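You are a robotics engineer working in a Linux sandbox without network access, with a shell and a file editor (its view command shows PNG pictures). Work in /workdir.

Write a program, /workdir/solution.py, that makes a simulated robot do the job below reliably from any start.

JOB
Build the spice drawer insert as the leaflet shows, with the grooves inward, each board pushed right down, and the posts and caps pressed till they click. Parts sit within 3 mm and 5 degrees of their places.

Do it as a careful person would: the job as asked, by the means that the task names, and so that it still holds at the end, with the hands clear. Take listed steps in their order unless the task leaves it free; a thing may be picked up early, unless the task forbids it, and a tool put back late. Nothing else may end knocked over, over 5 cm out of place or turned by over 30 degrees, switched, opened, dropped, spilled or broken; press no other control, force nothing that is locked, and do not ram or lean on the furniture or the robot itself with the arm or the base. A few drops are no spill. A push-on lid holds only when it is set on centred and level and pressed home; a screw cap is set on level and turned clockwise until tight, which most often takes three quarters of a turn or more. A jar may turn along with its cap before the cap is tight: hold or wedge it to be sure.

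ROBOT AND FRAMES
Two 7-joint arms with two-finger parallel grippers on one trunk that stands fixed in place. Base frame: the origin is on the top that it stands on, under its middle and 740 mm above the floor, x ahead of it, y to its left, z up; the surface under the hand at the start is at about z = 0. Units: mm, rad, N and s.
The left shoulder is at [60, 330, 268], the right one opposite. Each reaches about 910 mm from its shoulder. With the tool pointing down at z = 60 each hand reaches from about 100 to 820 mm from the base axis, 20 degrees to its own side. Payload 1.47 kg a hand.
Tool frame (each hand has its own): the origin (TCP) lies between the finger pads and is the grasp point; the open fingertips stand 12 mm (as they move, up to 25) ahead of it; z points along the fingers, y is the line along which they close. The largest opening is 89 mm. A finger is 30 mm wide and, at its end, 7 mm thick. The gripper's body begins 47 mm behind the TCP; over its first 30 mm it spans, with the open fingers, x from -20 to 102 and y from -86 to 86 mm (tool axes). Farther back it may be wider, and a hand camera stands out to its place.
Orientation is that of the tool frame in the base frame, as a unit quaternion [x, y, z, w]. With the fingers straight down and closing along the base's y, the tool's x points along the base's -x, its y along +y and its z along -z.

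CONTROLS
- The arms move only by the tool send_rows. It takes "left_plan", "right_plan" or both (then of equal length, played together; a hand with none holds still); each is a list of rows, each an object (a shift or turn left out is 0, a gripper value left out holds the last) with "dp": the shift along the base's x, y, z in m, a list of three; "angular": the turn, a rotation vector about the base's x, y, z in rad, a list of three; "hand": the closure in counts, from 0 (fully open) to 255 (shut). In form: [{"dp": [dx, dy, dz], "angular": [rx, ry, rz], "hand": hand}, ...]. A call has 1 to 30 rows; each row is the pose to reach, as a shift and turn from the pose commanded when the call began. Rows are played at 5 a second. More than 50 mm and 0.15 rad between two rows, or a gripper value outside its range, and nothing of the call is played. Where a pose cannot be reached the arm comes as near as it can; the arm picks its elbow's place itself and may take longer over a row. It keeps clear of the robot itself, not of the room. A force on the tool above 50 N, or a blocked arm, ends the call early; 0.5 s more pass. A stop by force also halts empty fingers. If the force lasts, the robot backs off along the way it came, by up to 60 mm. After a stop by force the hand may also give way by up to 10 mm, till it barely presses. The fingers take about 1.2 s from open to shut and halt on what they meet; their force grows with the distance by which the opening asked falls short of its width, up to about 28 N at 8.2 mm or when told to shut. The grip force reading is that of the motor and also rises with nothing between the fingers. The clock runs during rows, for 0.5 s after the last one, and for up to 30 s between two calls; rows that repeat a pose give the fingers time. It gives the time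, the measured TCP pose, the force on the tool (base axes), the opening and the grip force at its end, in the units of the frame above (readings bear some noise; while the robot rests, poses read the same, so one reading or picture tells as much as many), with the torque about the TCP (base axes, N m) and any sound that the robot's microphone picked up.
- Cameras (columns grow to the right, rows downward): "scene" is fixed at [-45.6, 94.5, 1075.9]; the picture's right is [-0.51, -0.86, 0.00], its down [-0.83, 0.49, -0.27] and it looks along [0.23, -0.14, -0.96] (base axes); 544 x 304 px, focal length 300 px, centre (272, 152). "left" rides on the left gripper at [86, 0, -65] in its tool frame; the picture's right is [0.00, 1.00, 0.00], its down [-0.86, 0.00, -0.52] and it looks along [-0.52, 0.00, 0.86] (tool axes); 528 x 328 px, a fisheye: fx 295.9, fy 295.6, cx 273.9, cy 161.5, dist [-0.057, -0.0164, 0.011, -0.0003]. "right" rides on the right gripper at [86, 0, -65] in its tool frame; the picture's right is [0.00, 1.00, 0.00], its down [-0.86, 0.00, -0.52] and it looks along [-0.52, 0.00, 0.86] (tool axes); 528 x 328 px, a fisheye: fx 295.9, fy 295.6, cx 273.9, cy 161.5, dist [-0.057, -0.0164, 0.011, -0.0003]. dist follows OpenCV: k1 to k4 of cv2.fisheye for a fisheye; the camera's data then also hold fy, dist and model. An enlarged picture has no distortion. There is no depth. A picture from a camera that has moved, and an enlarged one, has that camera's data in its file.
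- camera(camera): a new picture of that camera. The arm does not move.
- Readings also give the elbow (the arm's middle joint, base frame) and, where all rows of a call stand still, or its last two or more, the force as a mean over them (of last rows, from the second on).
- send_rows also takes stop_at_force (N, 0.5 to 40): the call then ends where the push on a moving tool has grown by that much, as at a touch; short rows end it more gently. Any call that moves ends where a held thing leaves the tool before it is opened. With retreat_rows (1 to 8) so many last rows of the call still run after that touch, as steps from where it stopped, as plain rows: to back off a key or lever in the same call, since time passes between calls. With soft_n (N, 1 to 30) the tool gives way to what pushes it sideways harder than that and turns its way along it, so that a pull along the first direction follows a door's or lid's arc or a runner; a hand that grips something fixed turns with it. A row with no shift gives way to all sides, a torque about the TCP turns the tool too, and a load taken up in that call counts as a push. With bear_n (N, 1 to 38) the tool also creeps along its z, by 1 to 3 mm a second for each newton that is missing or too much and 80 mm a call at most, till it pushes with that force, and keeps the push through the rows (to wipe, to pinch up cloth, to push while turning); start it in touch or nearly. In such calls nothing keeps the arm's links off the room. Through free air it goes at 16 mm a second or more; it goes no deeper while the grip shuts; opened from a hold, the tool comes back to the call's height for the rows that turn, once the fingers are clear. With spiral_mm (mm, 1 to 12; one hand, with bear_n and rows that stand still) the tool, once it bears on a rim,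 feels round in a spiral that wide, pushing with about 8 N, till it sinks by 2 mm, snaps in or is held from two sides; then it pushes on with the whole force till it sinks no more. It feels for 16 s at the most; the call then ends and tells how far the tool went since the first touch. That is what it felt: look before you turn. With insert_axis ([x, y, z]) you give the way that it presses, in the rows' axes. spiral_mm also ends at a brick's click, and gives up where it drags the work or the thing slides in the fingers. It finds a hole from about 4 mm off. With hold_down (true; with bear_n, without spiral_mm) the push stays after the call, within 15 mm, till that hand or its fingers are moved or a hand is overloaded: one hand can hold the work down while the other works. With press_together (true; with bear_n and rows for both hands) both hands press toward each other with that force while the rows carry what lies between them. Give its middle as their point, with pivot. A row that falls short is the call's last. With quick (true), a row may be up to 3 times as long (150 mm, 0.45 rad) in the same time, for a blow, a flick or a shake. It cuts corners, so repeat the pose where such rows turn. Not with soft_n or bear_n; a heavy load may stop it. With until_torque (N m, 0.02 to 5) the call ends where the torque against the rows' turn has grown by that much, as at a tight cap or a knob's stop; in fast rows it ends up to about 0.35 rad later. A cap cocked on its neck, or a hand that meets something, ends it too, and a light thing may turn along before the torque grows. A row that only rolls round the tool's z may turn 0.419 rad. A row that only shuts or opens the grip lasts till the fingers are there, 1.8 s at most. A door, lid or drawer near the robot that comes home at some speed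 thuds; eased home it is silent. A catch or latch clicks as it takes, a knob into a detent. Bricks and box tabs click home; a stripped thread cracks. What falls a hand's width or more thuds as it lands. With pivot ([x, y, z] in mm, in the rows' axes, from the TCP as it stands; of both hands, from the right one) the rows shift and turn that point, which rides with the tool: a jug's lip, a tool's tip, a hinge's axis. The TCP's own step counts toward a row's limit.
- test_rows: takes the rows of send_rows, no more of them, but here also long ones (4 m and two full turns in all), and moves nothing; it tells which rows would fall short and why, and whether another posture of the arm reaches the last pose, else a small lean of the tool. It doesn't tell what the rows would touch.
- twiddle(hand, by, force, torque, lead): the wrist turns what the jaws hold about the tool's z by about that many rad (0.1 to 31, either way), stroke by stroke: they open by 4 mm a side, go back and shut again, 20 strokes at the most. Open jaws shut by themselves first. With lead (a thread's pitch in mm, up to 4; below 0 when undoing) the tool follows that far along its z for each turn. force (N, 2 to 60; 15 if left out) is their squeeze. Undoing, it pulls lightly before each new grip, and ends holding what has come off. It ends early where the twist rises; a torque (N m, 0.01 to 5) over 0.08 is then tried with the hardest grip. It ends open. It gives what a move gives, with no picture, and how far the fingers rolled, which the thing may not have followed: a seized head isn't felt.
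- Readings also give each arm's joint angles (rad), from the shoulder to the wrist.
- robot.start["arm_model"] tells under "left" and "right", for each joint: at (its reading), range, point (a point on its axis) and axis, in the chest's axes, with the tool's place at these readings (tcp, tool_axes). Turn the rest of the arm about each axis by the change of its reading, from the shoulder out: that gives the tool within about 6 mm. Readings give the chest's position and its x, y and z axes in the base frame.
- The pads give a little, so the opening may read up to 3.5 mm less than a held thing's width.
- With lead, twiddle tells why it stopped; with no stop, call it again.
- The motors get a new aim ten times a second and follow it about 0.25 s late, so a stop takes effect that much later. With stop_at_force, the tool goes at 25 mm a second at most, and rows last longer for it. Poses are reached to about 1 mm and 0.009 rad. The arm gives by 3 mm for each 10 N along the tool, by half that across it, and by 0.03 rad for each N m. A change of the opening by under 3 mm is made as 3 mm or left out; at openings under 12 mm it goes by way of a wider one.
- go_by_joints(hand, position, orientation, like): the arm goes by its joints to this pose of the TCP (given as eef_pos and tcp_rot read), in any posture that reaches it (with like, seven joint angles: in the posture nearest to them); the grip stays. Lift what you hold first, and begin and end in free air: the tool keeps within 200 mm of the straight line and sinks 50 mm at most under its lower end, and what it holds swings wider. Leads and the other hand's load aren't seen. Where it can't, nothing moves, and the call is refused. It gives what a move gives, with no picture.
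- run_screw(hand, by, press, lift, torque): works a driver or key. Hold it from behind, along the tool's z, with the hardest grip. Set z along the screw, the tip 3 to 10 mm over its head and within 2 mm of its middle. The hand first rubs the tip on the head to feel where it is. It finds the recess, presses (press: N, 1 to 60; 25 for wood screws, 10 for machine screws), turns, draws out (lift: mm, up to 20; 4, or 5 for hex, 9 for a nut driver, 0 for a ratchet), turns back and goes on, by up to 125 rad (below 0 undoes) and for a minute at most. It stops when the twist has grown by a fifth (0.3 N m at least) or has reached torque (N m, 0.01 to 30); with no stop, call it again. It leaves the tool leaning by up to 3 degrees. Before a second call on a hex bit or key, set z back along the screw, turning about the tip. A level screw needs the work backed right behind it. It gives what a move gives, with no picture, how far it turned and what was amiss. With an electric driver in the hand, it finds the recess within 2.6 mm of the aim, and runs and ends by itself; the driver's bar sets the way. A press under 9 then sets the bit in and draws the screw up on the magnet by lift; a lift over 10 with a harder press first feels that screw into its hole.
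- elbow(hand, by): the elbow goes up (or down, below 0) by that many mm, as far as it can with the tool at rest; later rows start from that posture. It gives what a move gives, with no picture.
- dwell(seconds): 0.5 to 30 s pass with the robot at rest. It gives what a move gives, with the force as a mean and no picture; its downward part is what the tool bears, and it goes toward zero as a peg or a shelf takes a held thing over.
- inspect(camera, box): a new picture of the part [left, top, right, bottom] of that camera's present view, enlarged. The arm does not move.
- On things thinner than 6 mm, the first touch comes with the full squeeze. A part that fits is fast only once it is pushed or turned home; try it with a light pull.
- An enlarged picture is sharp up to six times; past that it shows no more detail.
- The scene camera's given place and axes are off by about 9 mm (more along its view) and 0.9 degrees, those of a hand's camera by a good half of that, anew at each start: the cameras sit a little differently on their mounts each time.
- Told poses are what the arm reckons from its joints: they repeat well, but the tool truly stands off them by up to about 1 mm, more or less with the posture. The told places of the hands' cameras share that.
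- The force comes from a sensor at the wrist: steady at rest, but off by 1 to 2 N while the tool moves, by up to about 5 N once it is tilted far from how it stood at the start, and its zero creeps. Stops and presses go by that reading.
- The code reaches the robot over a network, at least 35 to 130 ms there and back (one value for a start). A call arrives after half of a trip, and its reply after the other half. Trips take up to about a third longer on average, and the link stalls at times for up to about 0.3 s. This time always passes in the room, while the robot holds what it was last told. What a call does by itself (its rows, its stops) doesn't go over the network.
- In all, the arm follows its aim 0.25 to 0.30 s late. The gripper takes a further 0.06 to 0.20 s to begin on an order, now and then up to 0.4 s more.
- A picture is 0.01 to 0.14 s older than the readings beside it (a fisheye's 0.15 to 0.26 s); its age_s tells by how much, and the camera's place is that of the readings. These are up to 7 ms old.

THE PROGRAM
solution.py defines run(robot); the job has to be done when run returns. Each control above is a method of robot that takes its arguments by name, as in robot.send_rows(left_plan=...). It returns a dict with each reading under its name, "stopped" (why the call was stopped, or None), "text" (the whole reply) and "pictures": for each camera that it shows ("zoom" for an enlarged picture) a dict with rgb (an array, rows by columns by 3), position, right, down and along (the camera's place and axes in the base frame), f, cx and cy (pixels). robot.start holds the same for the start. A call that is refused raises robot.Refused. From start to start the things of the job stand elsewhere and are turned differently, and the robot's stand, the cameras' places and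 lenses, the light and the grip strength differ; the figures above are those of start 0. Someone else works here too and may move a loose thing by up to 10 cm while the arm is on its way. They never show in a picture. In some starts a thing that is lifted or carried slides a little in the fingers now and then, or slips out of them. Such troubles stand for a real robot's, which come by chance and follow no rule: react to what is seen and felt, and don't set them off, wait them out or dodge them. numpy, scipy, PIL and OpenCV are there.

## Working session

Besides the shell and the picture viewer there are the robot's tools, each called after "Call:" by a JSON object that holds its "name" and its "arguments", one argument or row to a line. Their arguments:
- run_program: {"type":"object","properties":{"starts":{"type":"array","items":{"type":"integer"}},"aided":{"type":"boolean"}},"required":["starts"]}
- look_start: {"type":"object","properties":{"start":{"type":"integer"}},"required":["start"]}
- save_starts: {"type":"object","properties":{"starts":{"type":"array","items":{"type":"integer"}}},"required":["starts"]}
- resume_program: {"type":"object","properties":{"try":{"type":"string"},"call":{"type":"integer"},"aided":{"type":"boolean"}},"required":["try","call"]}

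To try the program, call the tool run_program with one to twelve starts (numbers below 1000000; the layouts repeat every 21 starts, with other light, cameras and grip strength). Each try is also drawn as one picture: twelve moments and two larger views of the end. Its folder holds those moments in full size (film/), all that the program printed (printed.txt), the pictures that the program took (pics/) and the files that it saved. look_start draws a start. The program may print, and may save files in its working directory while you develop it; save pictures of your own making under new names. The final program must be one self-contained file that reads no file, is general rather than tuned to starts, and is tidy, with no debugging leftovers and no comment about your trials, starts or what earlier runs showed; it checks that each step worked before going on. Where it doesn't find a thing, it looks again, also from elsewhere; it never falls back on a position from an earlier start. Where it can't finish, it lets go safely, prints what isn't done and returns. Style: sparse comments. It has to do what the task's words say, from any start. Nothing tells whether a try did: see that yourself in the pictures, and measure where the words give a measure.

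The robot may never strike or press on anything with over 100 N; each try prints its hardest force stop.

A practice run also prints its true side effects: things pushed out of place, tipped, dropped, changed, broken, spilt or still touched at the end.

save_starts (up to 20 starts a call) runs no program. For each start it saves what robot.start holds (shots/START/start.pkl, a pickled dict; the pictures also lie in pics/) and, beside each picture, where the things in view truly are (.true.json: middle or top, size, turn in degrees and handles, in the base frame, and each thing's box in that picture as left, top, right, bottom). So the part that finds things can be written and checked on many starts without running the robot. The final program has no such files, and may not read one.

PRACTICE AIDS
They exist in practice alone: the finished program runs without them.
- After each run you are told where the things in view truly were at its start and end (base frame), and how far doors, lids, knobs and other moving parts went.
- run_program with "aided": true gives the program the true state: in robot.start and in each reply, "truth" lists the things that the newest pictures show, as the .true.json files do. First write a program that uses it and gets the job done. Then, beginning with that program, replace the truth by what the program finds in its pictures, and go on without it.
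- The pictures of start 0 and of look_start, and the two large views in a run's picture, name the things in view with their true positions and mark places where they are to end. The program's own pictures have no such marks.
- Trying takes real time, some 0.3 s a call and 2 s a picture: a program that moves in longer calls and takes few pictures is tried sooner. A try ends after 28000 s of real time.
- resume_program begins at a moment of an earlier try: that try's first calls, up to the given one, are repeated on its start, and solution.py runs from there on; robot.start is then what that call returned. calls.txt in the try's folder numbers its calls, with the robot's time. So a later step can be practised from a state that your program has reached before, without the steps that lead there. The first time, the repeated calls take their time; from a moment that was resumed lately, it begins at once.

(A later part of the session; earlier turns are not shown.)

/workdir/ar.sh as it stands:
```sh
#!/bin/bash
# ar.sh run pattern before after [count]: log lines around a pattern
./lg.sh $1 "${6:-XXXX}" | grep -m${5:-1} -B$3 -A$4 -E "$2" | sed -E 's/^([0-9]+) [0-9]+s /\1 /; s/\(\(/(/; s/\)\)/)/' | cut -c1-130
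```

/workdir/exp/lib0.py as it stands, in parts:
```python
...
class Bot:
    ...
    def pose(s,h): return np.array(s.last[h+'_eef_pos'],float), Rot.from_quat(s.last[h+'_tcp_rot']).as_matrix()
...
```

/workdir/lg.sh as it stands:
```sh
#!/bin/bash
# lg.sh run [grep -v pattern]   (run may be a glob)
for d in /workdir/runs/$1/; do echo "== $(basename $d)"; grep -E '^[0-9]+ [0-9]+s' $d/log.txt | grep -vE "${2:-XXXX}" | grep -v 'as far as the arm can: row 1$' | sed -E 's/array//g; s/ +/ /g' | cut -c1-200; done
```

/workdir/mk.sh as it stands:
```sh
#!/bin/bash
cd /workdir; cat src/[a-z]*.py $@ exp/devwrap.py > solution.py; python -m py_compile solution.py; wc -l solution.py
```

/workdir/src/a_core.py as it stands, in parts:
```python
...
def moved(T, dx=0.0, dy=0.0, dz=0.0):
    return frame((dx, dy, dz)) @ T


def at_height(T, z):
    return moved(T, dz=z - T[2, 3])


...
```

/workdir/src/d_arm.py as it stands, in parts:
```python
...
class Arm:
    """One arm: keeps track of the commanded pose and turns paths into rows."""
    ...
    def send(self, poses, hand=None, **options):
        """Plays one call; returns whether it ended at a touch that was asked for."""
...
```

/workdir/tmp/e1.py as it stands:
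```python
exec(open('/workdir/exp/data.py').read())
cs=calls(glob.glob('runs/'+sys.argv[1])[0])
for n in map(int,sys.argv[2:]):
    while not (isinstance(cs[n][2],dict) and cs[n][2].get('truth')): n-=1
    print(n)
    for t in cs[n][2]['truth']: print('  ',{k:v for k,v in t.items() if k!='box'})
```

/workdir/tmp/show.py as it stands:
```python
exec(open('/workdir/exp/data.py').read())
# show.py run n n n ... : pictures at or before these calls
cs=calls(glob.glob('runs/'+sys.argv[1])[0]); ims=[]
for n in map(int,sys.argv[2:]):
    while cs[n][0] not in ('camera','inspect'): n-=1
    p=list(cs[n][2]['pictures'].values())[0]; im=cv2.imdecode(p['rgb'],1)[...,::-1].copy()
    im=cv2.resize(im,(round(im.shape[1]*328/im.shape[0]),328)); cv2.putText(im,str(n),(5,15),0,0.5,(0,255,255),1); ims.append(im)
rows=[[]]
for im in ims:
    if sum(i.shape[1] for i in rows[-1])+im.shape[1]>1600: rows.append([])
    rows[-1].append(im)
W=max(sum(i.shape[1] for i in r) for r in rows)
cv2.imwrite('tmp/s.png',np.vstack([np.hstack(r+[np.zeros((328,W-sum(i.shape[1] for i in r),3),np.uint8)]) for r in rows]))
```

```bash
cd /workdir && ./lg.sh 041_start25 'track|held|in hand|align|press|lower|slots|cal |heard|rub|probe|abut' | awk '$1<1150' | cut -c1-140 | grep -vE 'skipped' | head -70
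```

```text
81 100s loose [('capC', 4), ('long dividerB', 2), ('long sideB', 2), ('postL', 4), ('short dividerB', 3), ('short sideB', 2)]
81 100s STEP 0 post
81 100s slide 129 148 (([24., 0., 0.]), ([0., 0., 0.]))
91 128s base [-2.55 3.8 0. ] 1.4 [1.0]
91 128s slid (([-2.55, 3.8 , 0. ]), ([0. , 0. , 0.02])) 150
95 133s plan left post 0 [0.5 2.1 0.1] [310. 268.] [-80. -30. -0.] [116. 60. 0.]
101 141s examine post 1 (([-2.14, 0.71, 0. ]), -2.2)
108 150s grip post 22 22.1 [-0.26 0.25 -0.18] [-0.1 0.4 0.3]
126 180s plan right post 0 [0. 0.5 0. ] [ 312. -162.] [-154. -0. -0.] [-94. -0. -0.]
131 185s examine post 1 (([-0.18, 0.34, 0.29]), -0.0)
136 192s grip post 22 22.1 [ 0.15 0.21 -0.14] [-0.1 -0.1 0.1]
162 220s STEP 1 post
164 220s plan right post 0 [2. 3. 0.1] [402. 235.] [-110. 45. 0.] [-124. -45. 0.]
169 226s examine post 1 (([0.15, 1.43, 0. ]), 1.1)
174 232s grip post 22 22.1 [ 0.59 -0.18 0.25] [-0.3 -0.2 -1.1]
183 243s plan right post 0 [1.2 0.5 1. ] [ 315. -161.] [-124. -15. 0.] [176. -15. 0.]
188 246s examine post 1 (([0.97, 0.92, 0.95]), -0.5)
193 253s grip post 22 22.1 [ 0.31 0.27 -0.21] [-0.1 0.2 0.1]
211 272s STEP 2 post
226 276s plan left post 24 [ 7.8 5.2 20. ] [ 22. 157.] [180. 15. 0.] [86. 15. 0.]
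232 288s examine post 1 (([-1.47, 1.89, 0. ]), 1.6)
237 294s grip post 75 74.8 [ 0.17 -0.41 -0.26] [0.1 0.3 0.8]
250 315s plan left post 0 [0.5 1.7 0.1] [ 299. -164.] [ -4. -30. -0.] [86. 60. -0.]
255 321s examine post 1 (([1.3 , 0.51, 0. ]), -0.2)
262 330s grip post 22 22.1 [-0.16 0.47 0.22] [0.1 0.2 0.1]
282 364s plan right post 0 [0. 0.5 0. ] [ 309. -215.] [176. -0. -0.] [176. -0. -0.]
287 369s examine post 1 (([-0.61, 1.2 , 0.13]), -0.0)
292 376s grip post 22 22.1 [ 0.16 -0.12 -0.36] [-0.1 0.2 0.1]
314 397s STEP 3 post
333 414s drag post [156. 276.54 0. ] False 270 [ 59.09 -10.42 0. ]
335 419s dragged [201.03 277.73 27.63] [-5.9 -1. 10. ]
342 429s plan left post 0 [1.5 1.3 0.6] [219. 287.] [80. 52. 0.] [ 56. -38. 0.]
347 433s examine post 0 None
347 433s SETBACK a post is not where it was
379 469s base [0.32 0.17 0. ] 0.0 [1.0]
379 469s missing {'post': 1} [219.24 286.59]
398 498s loose [('capC', 4), ('long dividerB', 2), ('long sideB', 2), ('postL', 1), ('short dividerB', 3), ('short sideB', 2)]
398 498s STEP 3 post
462 562s SETBACK no post can be taken
494 595s base [ 0.11 -0.03 0. ] 0.0 [1.0]
494 595s missing {'post': 1} [329.35 330.07]
517 631s missing {'post': 1} [ 311.98 -164.47]
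536 658s missing {'post': 1} (340, -470)
555 682s missing {'post': 1} (360, 130)
564 689s right hand out of reach, approached as far as the arm can: row 3 (row 3: joint 6, 7 at its end (1 is at the shoulder); short by 7.0
584 715s missing {'post': 1} (230, 250)
602 740s loose [('capC', 4), ('long dividerB', 2), ('long sideB', 2), ('postL', 1), ('short dividerB', 3), ('short sideB', 2)]
602 740s STEP 3 post
621 764s STOP stopped in row 14 (left hand): the arm was blocked (arm near the robot's body); the commanded pose is now the measured one
686 808s SETBACK no post can be taken
717 839s base [-0.19 -0.01 0. ] -0.0 [1.0]
717 839s missing {'post': 1} [330.08 330.31]
741 872s missing {'post': 1} [ 312.08 -164.5 ]
765 908s missing {'post': 1} (340, -470)
782 930s missing {'post': 1} (360, 130)
820 973s missing {'post': 1} (230, 250)
835 995s loose [('capC', 4), ('long dividerB', 2), ('long sideB', 2), ('short dividerB', 3), ('short sideB', 2)]
835 995s STEP 3 post
835 995s SETBACK no post can be taken
874 1040s base [0.53 0.04 0. ] 0.1 [1.0]
874 1040s loose [('capC', 4), ('long dividerB', 2), ('long sideB', 2), ('postL', 1), ('short dividerB', 3), ('short sideB', 2)]
874 1040s STEP 3 post
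893 1068s STOP stopped in row 14 (left hand): the arm was blocked (arm near the robot's body); the commanded pose is now the measured one
961 1114s SETBACK no post can be taken
992 1146s base [-0.41 -0.04 0. ] -0.1 [1.0]
992 1146s missing {'post': 1} [330.16 330.96]
1015 1179s missing {'post': 1} [ 312.42 -164.47]
1033 1205s missing {'post': 1} (340, -470)
1050 1227s missing {'post': 1} (360, 130)
1079 1260s missing {'post': 1} (230, 250)
```

```bash
cd /workdir && ./ar.sh 041_start24 'did not enter' 22 12 1 'press|skipped'; echo; ./lg.sh 041_start24 | grep -E ' base |SETBACK|levelled|STEP' | awk '$1>700' | cut -c1-120 | head -50
```

```text
547 align [-1.26 3.11 -0.1 ] [0.18 0. 0.58]
551 held short side [-1 0 0] yaw 0 tilt 0
551 track [ 0.78 -3.34 0. ] -0.43 0.67
551 in hand [ 0.12 0.07 -0. ] [ 0. 0. -0.92] 0.67
551 align [-0.41 -2.94 0.2 ] [ 0.38 0.03 -8.19]
560 probe 1 [ -1.2 0. 0. 6. -12. ]
561 abut [ 0. 0. 0. 6. -12.] [ 2.29 -0.26 -1.6 ]
565 rests -1 [-1.2 0. 0. 6. -4.8] 2.2 0.2
566 rests -1 [-1.2 0. 1. 6. -4.8] 1.7 0.3
568 rests -1 [-1.2 0. -1. 6. -2.4] 4.5 0.3
569 rests -1 [-1.2 0. 2. 6. -2.4] 4.0 -0.1
570 rests -1 [-1.2 0. -2. 6. -2.4] 2.8 0.3
571 rests -1 [-1.2 0. 3. 6. -2.4] 3.4 -0.0
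572 rests -1 [-1.2 0. -3. 6. -2.4] 3.4 0.2
573 rests -1 [-1.2 0. 4. 6. -2.4] 1.7 0.4
574 rests -1 [-1.2 0. -4. 6. -2.4] 2.4 0.1
580 rests 1 [ 0.8 0. 0. 6. -12. ] 1.9 0.1
582 rests 1 [ 0.8 1. 0. 8.4 -12. ] 1.8 0.4
584 rests 1 [ 0.8 -1. 0. 10.8 -12. ] 1.5 0.3
586 rests 1 [ 0.8 2. 0. 13.2 -12. ] 1.5 0.0
588 rests 1 [ 0.8 -2. 0. 15.6 -12. ] 1.4 1.0
590 probe 1 [ 0.8 3. 0. 18. -12. ]
590 SETBACK a board did not enter its grooves
591 STEP 7 short side
595 lower 7.4 [-0.6 0.4 0. ] [-0.07 -0.07 0.02] False
600 levelled -0.6
606 held short side [-2 0 -1] yaw 0 tilt 0
606 track [0.03 3.22 0. ] 0.67 0.74
606 in hand [-0.08 0.03 -0. ] [-0. 0. 0.01] 0.67
606 align [ 1.82 3.72 -25. ] [ 1.14 -4.88 9.43]
610 held short side [-2 0 -1] yaw 0 tilt 0
610 track [ 0.3 -3. 0. ] 0.2 0.63
610 in hand [0.03 0.08 0. ] [ 0.01 -0. -0.81] 0.79
610 align [ 0.72 -3.35 -0.04] [ 1.19 -4.16 4.33]
614 held short side [-1 0 0] yaw 0 tilt 0

771 916s SETBACK a board did not enter its grooves
772 918s STEP 7 short side
783 930s levelled -1.2
797 942s SETBACK the base is not where it was
830 980s base [-0.34 3.43 0. ] 0.3 [0.74, 0.74, 0.74]
840 994s STEP 7 short side
894 1050s STEP 8 long divider
942 1102s STEP 9 long divider
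990 1153s STEP 10 short divider
1046 1221s SETBACK a short divider stuck on its way down
1047 1223s STEP 10 short divider
1071 1245s levelled 15.3
1077 1252s SETBACK the base is not where it was
1110 1291s base [5.27 3.35 0. ] -2.4 [0.2, 0.18]
1110 1291s SETBACK the base was not found
1142 1330s base [4.76 4.19 0. ] -2.0 [0.2, 0.19]
1142 1330s SETBACK the base was not found
1175 1371s base [ 13.68 -37.12 0. ] -6.6 [0.19, 0.18, 0.46]
1175 1371s SETBACK the base was not found
1207 1408s base [5.37 3.28 0. ] -2.1 [0.24, 0.18]
1207 1408s SETBACK the base was not found
1240 1449s base [ 13.55 -20.08 0. ] -6.7 [0.22, 0.21, 0.82]
1240 1449s STEP 10 short divider
1264 1476s SETBACK a board found no groove
1265 1478s STEP 10 short divider
1270 1485s SETBACK a board did not come to rest
1289 1508s STEP 10 short divider
1335 1559s STEP 11 short divider
1382 1606s STEP 12 short divider
1430 1654s STEP 13 cap
1465 1692s STEP 14 cap
1501 1732s STEP 15 cap
1545 1781s STEP 16 cap
```

```bash
cd /workdir && python tmp/show.py 041_start24 551 610 1007 1077 1100 1240 && ./lg.sh 041_start24 | awk '$1>1046 && $1<1080 || $1>1239 && $1<1292' | cut -c1-150; for n in 1011 1077 1110 1240 1291; do python tmp/e1.py 041_start24 $n | grep base; done; ./lg.sh 041_start24 | grep -E ' cal ' | cut -c1-120
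```

```text
1047 1223s STEP 10 short divider
1051 1229s lower 41.1 [-0.4 -1.1 0.2] [-0.08 -0.07 0.03] False
1052 1230s press 86.4 [-0.4 -2.6 0.9] False
1053 1230s press 86.1 [-1.9 0.7 4.4] False
1054 1231s press 85.9 [-1.8 0.5 6.2] False
1055 1232s press 84.8 [-1. 1.9 6.1] False
1056 1233s press 84.1 [-1.9 0.9 7.3] False
1057 1234s press 83.4 [-2. 0.5 7.5] False
1058 1234s press 81.6 [-0.9 1.5 6.9] False
1059 1235s press 81.4 [-1.4 0.3 7.5] False
1060 1236s press 80.3 [-1.3 0.5 8. ] False
1061 1237s press 79.4 [-1.3 0.5 7.8] False
1062 1238s press 77.6 [-1.3 0.3 7.8] False
1063 1238s press 76.6 [-1.2 0.5 7.5] False
1064 1239s press 75.9 [-0.4 -0.1 7.9] False
1065 1240s press 74.5 [-0.9 0.1 7.2] False
1066 1241s press 72.4 [-0.8 -0.2 6.7] False
1067 1242s press 72.1 [-1. -0.1 7. ] False
1068 1242s press 70.9 [ 0.1 -0.5 6.8] False
1069 1243s press 69.2 [-0.9 -0.3 6.4] False
1070 1244s press 67.5 [-0.9 0.2 6.5] False
1071 1245s press 67.2 [ 0. -0.7 6.7] False
1071 1245s levelled 15.3
1077 1252s held short divider [ 0 -1 -17] yaw 1 tilt 12
1077 1252s track [-0.42 -2.3 0. ] 0.57 0.25
1077 1252s SETBACK the base is not where it was
1240 1449s held short divider [ 0 0 -17] yaw 0 tilt 12
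1240 1449s base [ 13.55 -20.08 0. ] -6.7 [0.22, 0.21, 0.82]
1240 1449s STEP 10 short divider
1246 1458s held short divider [ 0 -1 -18] yaw 1 tilt 11
1246 1458s track [-0.33 -0.52 0. ] -0.37 0.91
1246 1458s in hand [ 0.07 2.49 -0.02] [ 0.37 -0.46 -49.35] 0.37
1246 1458s align [ -0.57 -0.43 -25.41] [-0.24 0.54 -2.92]
1250 1462s held short divider [ 0 0 -18] yaw 1 tilt 11
1250 1462s track [-0.05 -0.17 0. ] 0.12 0.74
1250 1462s in hand [ 0.02 -1.22 0.01] [ 0. -0.01 -0.54] 0.52
1250 1462s align [-0.73 -0. 0.19] [-0.29 0.65 -0.86]
1258 1470s probe 1 [ -1.2 0. 0. 6. -12. ]
1264 1476s SETBACK a board found no groove
1265 1478s STEP 10 short divider
1269 1484s lower -1.1 [-0.2 -0.8 3.6] [ 0.15 -0.11 -0.01] False
1270 1485s press 70.7 [-0.7 -0.8 2.9] False
1270 1485s SETBACK a board did not come to rest
1275 1495s lower 10.4 [-0.7 0.4 -0.1] [-0.06 -0.09 0.04] False
1276 1496s press 58.2 [-0.8 0. 0.1] False
1277 1497s press 57.0 [-1.2 0.7 3. ] False
1278 1498s press 55.3 [-0.2 0.3 2.8] False
1279 1499s press 52.9 [-0.8 0.8 0.4] False
1280 1499s press 52.2 [-0.8 0.7 0.8] False
1281 1500s press 50.9 [-0.6 0.6 -0.1] False
1282 1501s press 50.1 [-0.8 0.8 1.2] False
1283 1502s press 49.6 [-0.6 0.9 2.4] False
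1284 1503s press 48.3 [-2. 0.5 3.9] False
1285 1503s press 48.0 [-2.2 -0.1 6.5] False
1286 1504s press 48.0 [-2.4 0. 9.6] False
1289 1508s STEP 10 short divider
1291 1508s plan right short divider 0 [2. 0.5 0.5] [ 273. -520.] [180. -0. -0.] [-180. -0. -0.]
   {'name': 'insert base', 'centre': [291.0, -186.0, 6.0], 'size': [300.0, 220.0, 12.0], 'yaw': -83.0, 'tilt': 0, 'foot_top_z': [0.0, 12.0]}
   {'name': 'insert base', 'centre': [304.0, -206.0, 6.0], 'size': [300.0, 220.0, 12.0], 'yaw': -90.0, 'tilt': 0, 'foot_top_z': [0.0, 12.0]}
   {'name': 'insert base', 'centre': [304.0, -206.0, 6.0], 'size': [300.0, 220.0, 12.0], 'yaw': -90.0, 'tilt': 0, 'foot_top_z': [0.0, 12.0]}
   {'name': 'insert base', 'centre': [304.0, -206.0, 6.0], 'size': [300.0, 220.0, 12.0], 'yaw': -90.0, 'tilt': 0, 'foot_top_z': [0.0, 12.0]}
   {'name': 'insert base', 'centre': [304.0, -206.0, 6.0], 'size': [300.0, 220.0, 12.0], 'yaw': -90.0, 'tilt': 0, 'foot_top_z': [0.0, 12.0]}
55 68s cal left 4 [ 273.6 -188.86 9.06] 97.35 1.0 [ 0.96 1.85 -3.68 -5.86 -0.29 -0.89]
88 108s cal right 6 [ 273.86 -188.23 11.8 ] 97.27 0.99 [-5.8 1.48 4.72 2.38 3.32 4.98]
```

View /workdir/tmp/s.png

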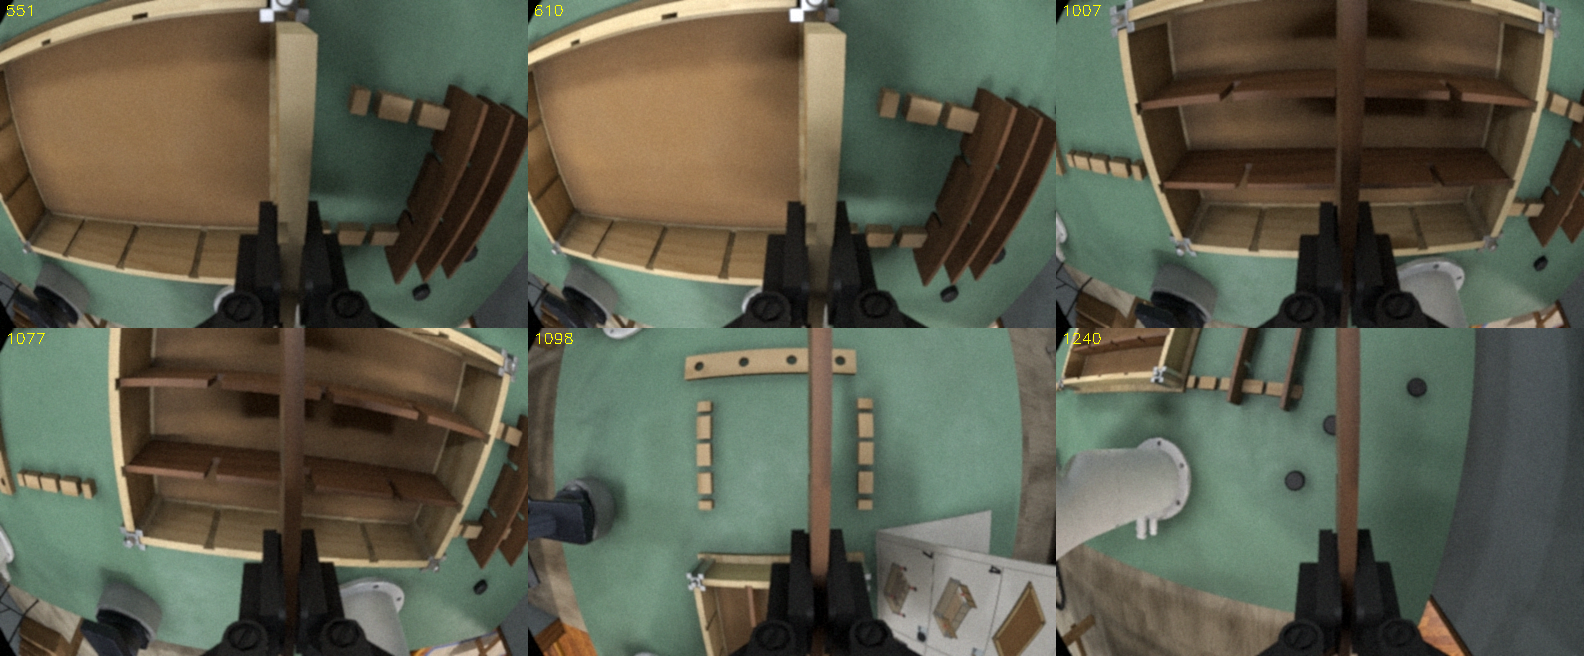

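```bash
cd /workdir && cat > exp/x_jam.py <<'E'

def run(robot):
    robot.start.setdefault('arm_model',{k:{'point':[[0,0,0]]} for k in ('left','right')}); robot.start.setdefault('chest position',[0,0,0])
    arm=Arm(robot,'right'); top=arm.pose.copy(); z0=top[2,3]-49.5
    R=top[:3,:3]
    def show(tag): print(tag,'h %.1f'%(arm.pose[2,3]-z0),'at',((arm.pose[:3,3]-top[:3,3])@R)[:2].round(1),'F',(arm.force@R).round(1),'T',(arm.torque@R).round(2))
    def at(a,c,h): return at_height(moved(top,*(R@(a,c,0))),z0+h)
    def descend(a,c,verbose=False):
        arm.send([at(a,c,49)]*2)
        for h in np.arange(46.6,26,-2.4):
            arm.send([at(a,c,h)]*2)
            if verbose: show('  step')
            if arm.force[2]>5: break
        show('try %.1f %.1f'%(a,c))
        arm.send([at(a,c,arm.pose[2,3]-z0+2.4)]*2); show('    up')
        arm.send([at(a,c,45),at(a,c,49)])
    show('start')
    descend(0,0,True)
    for a,c in MODE: descend(a,c)
MODE=[(0,1.2),(0,-1.2),(0,0),(-1.2,0),(1.2,0),(-2.4,0),(0,0),(2.4,0),(0,0)]
E
./mk.sh exp/x_jam.py
```

```text
2143 solution.py
```

Call:
{"name": "resume_program", "arguments": {
  "try": "041_start29",
  "call": 683,
  "aided": true
}}

```text
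start 29: the program ran to its end; ended at 946 s after 95 calls; force stops 0; side effects: sp runner1 is still touched; picture: runs/042_start29/film.png
truly, at the start (base frame, mm): insert base middle [250.0, -188.0, 6.0], turned -93.0 degrees; long side middle [310.0, 55.0, 28.0], turned 0.0 degrees; short side middle [275.0, -380.0, 28.0], turned 0.0 degrees; long divider middle [310.0, 125.0, 25.0], turned 0.0 degrees; long side middle [310.0, 20.0, 28.0], turned 0.0 degrees; short side middle [275.0, -415.0, 28.0], turned -180.0 degrees; long divider middle [310.0, 90.0, 25.0], turned 0.0 degrees; short divider middle [275.0, -450.0, 25.0], turned 0.0 degrees; short divider middle [275.0, -485.0, 25.0], turned 0.0 degrees; short divider middle [275.0, -520.0, 25.0], turned 0.0 degrees; corner post middle [200.0, 190.0, 39.0], turned -90.0 degrees; post cap middle [237.0, -642.0, 8.0], turned -116.0 degrees; corner post middle [219.0, 272.0, 11.0], turned -13.0 degrees; post cap middle [361.0, -646.0, 8.0], turned 80.0 degrees; corner post middle [322.0, 245.0, 11.0], turned -6.0 degrees; post cap middle [404.0, -567.0, 8.0], turned -125.0 degrees
truly, at the end (base frame, mm): insert base middle [277.0, -188.0, 6.0], turned -88.0 degrees; long side middle [371.0, -184.0, 40.0], turned -88.0 degrees; short side middle [273.0, -53.0, 40.0], turned 2.0 degrees; long divider middle [310.0, 125.0, 25.0], turned 0.0 degrees; long side middle [181.0, -192.0, 40.0], turned 92.0 degrees; short side middle [282.0, -324.0, 40.0], turned -178.0 degrees; long divider middle [248.0, -191.0, 86.0], turned 91.0 degrees; short divider middle [275.0, -450.0, 25.0], turned 0.0 degrees; short divider middle [275.0, -485.0, 25.0], turned 0.0 degrees; short divider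 middle [275.0, -520.0, 25.0], turned 0.0 degrees; corner post middle [177.0, -57.0, 39.0], turned -88.0 degrees; corner post middle [376.0, -320.0, 39.0], turned -178.0 degrees; post cap middle [361.0, -646.0, 8.0], turned 80.0 degrees; corner post middle [186.0, -327.0, 39.0], turned 92.0 degrees; post cap middle [404.0, -567.0, 8.0], turned -125.0 degrees; corner post middle [367.0, -50.0, 39.0], turned -178.0 degrees
start h 49.5 at [0. 0.] F [ 0.  -0.1  0.5] T [ 0.   -0.01 -0.01]
  step h 47.3 at [ 0.  -0.4] F [-0.1  0.1  0.5] T [ 0.02  0.01 -0.01]
  step h 45.1 at [ 0.3 -0.1] F [ 0.9  0.  -0.1] T [ 0.02 -0.04 -0.01]
  step h 43.3 at [ 0.7 -0.2] F [ 1.7 -0.2 -0.4] T [-0.03 -0.06 -0.03]
  step h 40.6 at [ 1. -0.] F [ 3.5  0.6 -1. ] T [-0.03 -0.11  0.01]
  step h 40.1 at [ 1.1 -0. ] F [ 2.2 -1.2 -5.8] T [ 0.02 -0.21  0.01]
try 0.0 0.0 h 40.1 at [ 1.1 -0. ] F [ 2.2 -1.2 -5.8] T [ 0.02 -0.21  0.01]
    up h 42.9 at [ 0.1 -0.4] F [ 0.  -0.4  0.8] T [-0.05 -0.01 -0.01]
try 0.0 1.2 h 40.0 at [0.4 1.1] F [-1.5 -2.1 -6.6] T [ 0.07 -0.15  0.04]
    up h 42.4 at [-0.   0.8] F [-1.1 -0.9  1. ] T [ 0.02 -0.09  0.01]
try 0.0 -1.2 h 28.3 at [ 0.4 -1.7] F [0.3 0.1 0.2] T [ 0.02 -0.03 -0.02]
    up h 31.1 at [ 0.5 -1.7] F [ 0.3 -0.3  0.5] T [-0.02 -0.02  0.  ]
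try 0.0 0.0 h 27.9 at [ 0.5 -0.3] F [ 0.4 -0.3  0.1] T [-0.04 -0.03 -0.02]
    up h 30.9 at [ 0.5 -0.3] F [ 0.5 -0.1  0.3] T [ 0.01 -0.06 -0.01]
try -1.2 0.0 h 38.9 at [0.3 0.3] F [ 1.6 -1.8 -7.4] T [ 0.03 -0.27  0.01]
    up h 41.9 at [-1.  -0.9] F [ 0.5 -0.1  0.3] T [ 0.02 -0.09  0.  ]
try 1.2 0.0 h 28.2 at [ 1.5 -1. ] F [ 0.2 -0.4  0.2] T [ 0.01 -0.02 -0.05]
    up h 31.1 at [ 1.2 -1. ] F [ 0.  -0.2  0.3] T [ 0.02 -0.03 -0.03]
try -2.4 0.0 h 38.5 at [-0.7  0.1] F [ 1.8 -1.7 -8.2] T [ 0.08 -0.27  0.04]
    up h 41.2 at [-2.8 -0.8] F [ 1.  -0.1  0.4] T [ 0.03  0.01 -0.  ]
try 0.0 0.0 h 41.6 at [-0.5 -0.1] F [ -6.5  -4.3 -10.9] T [ 0.19 -0.04  0.04]
    up h 44.6 at [ 0.  -0.8] F [-1.8 -0.6  1. ] T [ 0.03 -0.15  0.04]
try 2.4 0.0 h 40.1 at [ 2.  -0.2] F [-5.5 -1.  -7.4] T [0.04 0.09 0.17]
    up h 43.1 at [ 2.3 -0.2] F [ 0.4 -1.4  1. ] T [0.08 0.04 0.18]
try 0.0 0.0 h 38.1 at [1.1 0.2] F [ 2.  -2.  -6.5] T [ 0.09 -0.27  0.13]
    up h 41.0 at [ 0.2 -0.7] F [ 0.7 -0.5  0.8] T [ 0.04 -0.02  0.05]
```

```bash
cd /workdir && for n in 347 398 500 874 1150 1300; do python tmp/e1.py 041_start25 $n | grep 'corner post' | grep -v '39.0\]' | cut -c1-140; done; ./lg.sh 041_start25 'track|held|in hand|align|press|lower|slots|cal |heard|rub|probe|abut|skipped|missing| base ' | awk '$1>1079 && $1<1500' | cut -c1-140 | head -30; python tmp/show.py 041_start25 346 347 353 358 468 473
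```

```text
   {'name': 'corner post', 'centre': [132.0, 288.0, 11.0], 'size': [22.0, 22.0, 75.0], 'yaw': -118.0, 'tilt': 90, 'foot_top_z': [0.0, 22.0]}
   {'name': 'corner post', 'centre': [132.0, 288.0, 11.0], 'size': [22.0, 22.0, 75.0], 'yaw': -118.0, 'tilt': 90, 'foot_top_z': [0.0, 22.0]}
   {'name': 'corner post', 'centre': [132.0, 288.0, 11.0], 'size': [22.0, 22.0, 75.0], 'yaw': -118.0, 'tilt': 90, 'foot_top_z': [0.0, 22.0]}
   {'name': 'corner post', 'centre': [132.0, 288.0, 11.0], 'size': [22.0, 22.0, 75.0], 'yaw': -118.0, 'tilt': 90, 'foot_top_z': [0.0, 22.0]}
   {'name': 'corner post', 'centre': [132.0, 288.0, 11.0], 'size': [22.0, 22.0, 75.0], 'yaw': -118.0, 'tilt': 90, 'foot_top_z': [0.0, 22.0]}
   {'name': 'corner post', 'centre': [146.0, 283.0, 14.0], 'size': [22.0, 22.0, 75.0], 'yaw': -23.0, 'tilt': 90, 'foot_top_z': [3.0, 25.0]}
1098 1286s loose [('capC', 4), ('long dividerB', 2), ('long sideB', 2), ('postL', 1), ('short dividerB', 3), ('short sideB', 2)]
1098 1286s STEP 3 post
1160 1354s SETBACK no post can be taken
1192 1390s loose [('capC', 4), ('long dividerB', 2), ('long sideB', 2), ('postL', 1), ('short dividerB', 3), ('short sideB', 2)]
1192 1390s STEP 3 post
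1213 1423s drag post [136. 274.51 0. ] False 90 [ 56.38 -20.52 0. ]
1215 1428s dragged [177.47 248.56 28.48] [-10.2 3.9 21.2]
1222 1436s plan right post 0 [2. 0.5 0.1] [186. 237.] [-110. 45. 0.] [-124. -45. 0.]
1228 1446s examine post 0 None
1228 1446s SETBACK a post is not where it was
1230 1449s right hand out of reach, approached as far as the arm can: row 6 (row 6: the arm would meet the other arm; short by 15.0 mm and 0
1266 1492s loose [('capC', 4), ('long dividerB', 2), ('long sideB', 2), ('postL', 1), ('short dividerB', 3), ('short sideB', 2)]
1266 1492s STEP 3 post
1272 1506s plan right post 2 [10.6 3.3 20.2] [151. 282.] [-20. 55. 0.] [146. 55. -0.]
1278 1516s examine post 1 (([-1.6 , 0.41, 0. ]), -2.8)
1283 1523s grip post 75 74.8 [-0.35 0.21 -0.01] [ 0.3 0.7 -1.5]
1284 1523s right hand out of reach, approached as far as the arm can: row 1 (row 1: the arm would meet the robot's body; short by 4.0 mm and
1284 1523s SETBACK the right arm fell short
1285 1524s right hand out of reach, approached as far as the arm can: row 1 (row 1: the arm would meet the robot's body; short by 13.0 mm an
1336 1532s right hand out of reach, approached as far as the arm can: row 1 (row 1: the arm would meet the robot's body; short by 14.0 mm an
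1343 1546s STEP 3 post
1345 1546s plan right post 0 [ 1. 0.5 20. ] [ 312. -164.] [-124. -0. -0.] [-124. -0. -0.]
1350 1552s examine post 1 (([1.72, 2.33, 0. ]), -0.0)
1355 1559s grip post 22 22.1 [0.08 0.18 0.58] [ 0.1 0. -0.1]
1366 1572s plan left post 0 [0.5 0.7 0.1] [310. -91.] [ 56. -30. 0.] [86. 60. -0.]
1371 1580s examine post 1 (([-0.64, -1.18, 0. ]), 0.1)
1378 1588s grip post 22 22.1 [ 0.04 -0.55 0.33] [ 0.5 -0.7 0.9]
1396 1619s plan right post 0 [0. 0.5 0.1] [ 312. -164.] [176. -0. -0.] [-94. -0. -0.]
1401 1624s examine post 1 (([-1.32, 0.1 , 0.03]), -0.3)
1406 1631s grip post 22 22.1 [ 0.26 -0.49 -0.33] [ 0.1 0.5 -0.1]
```

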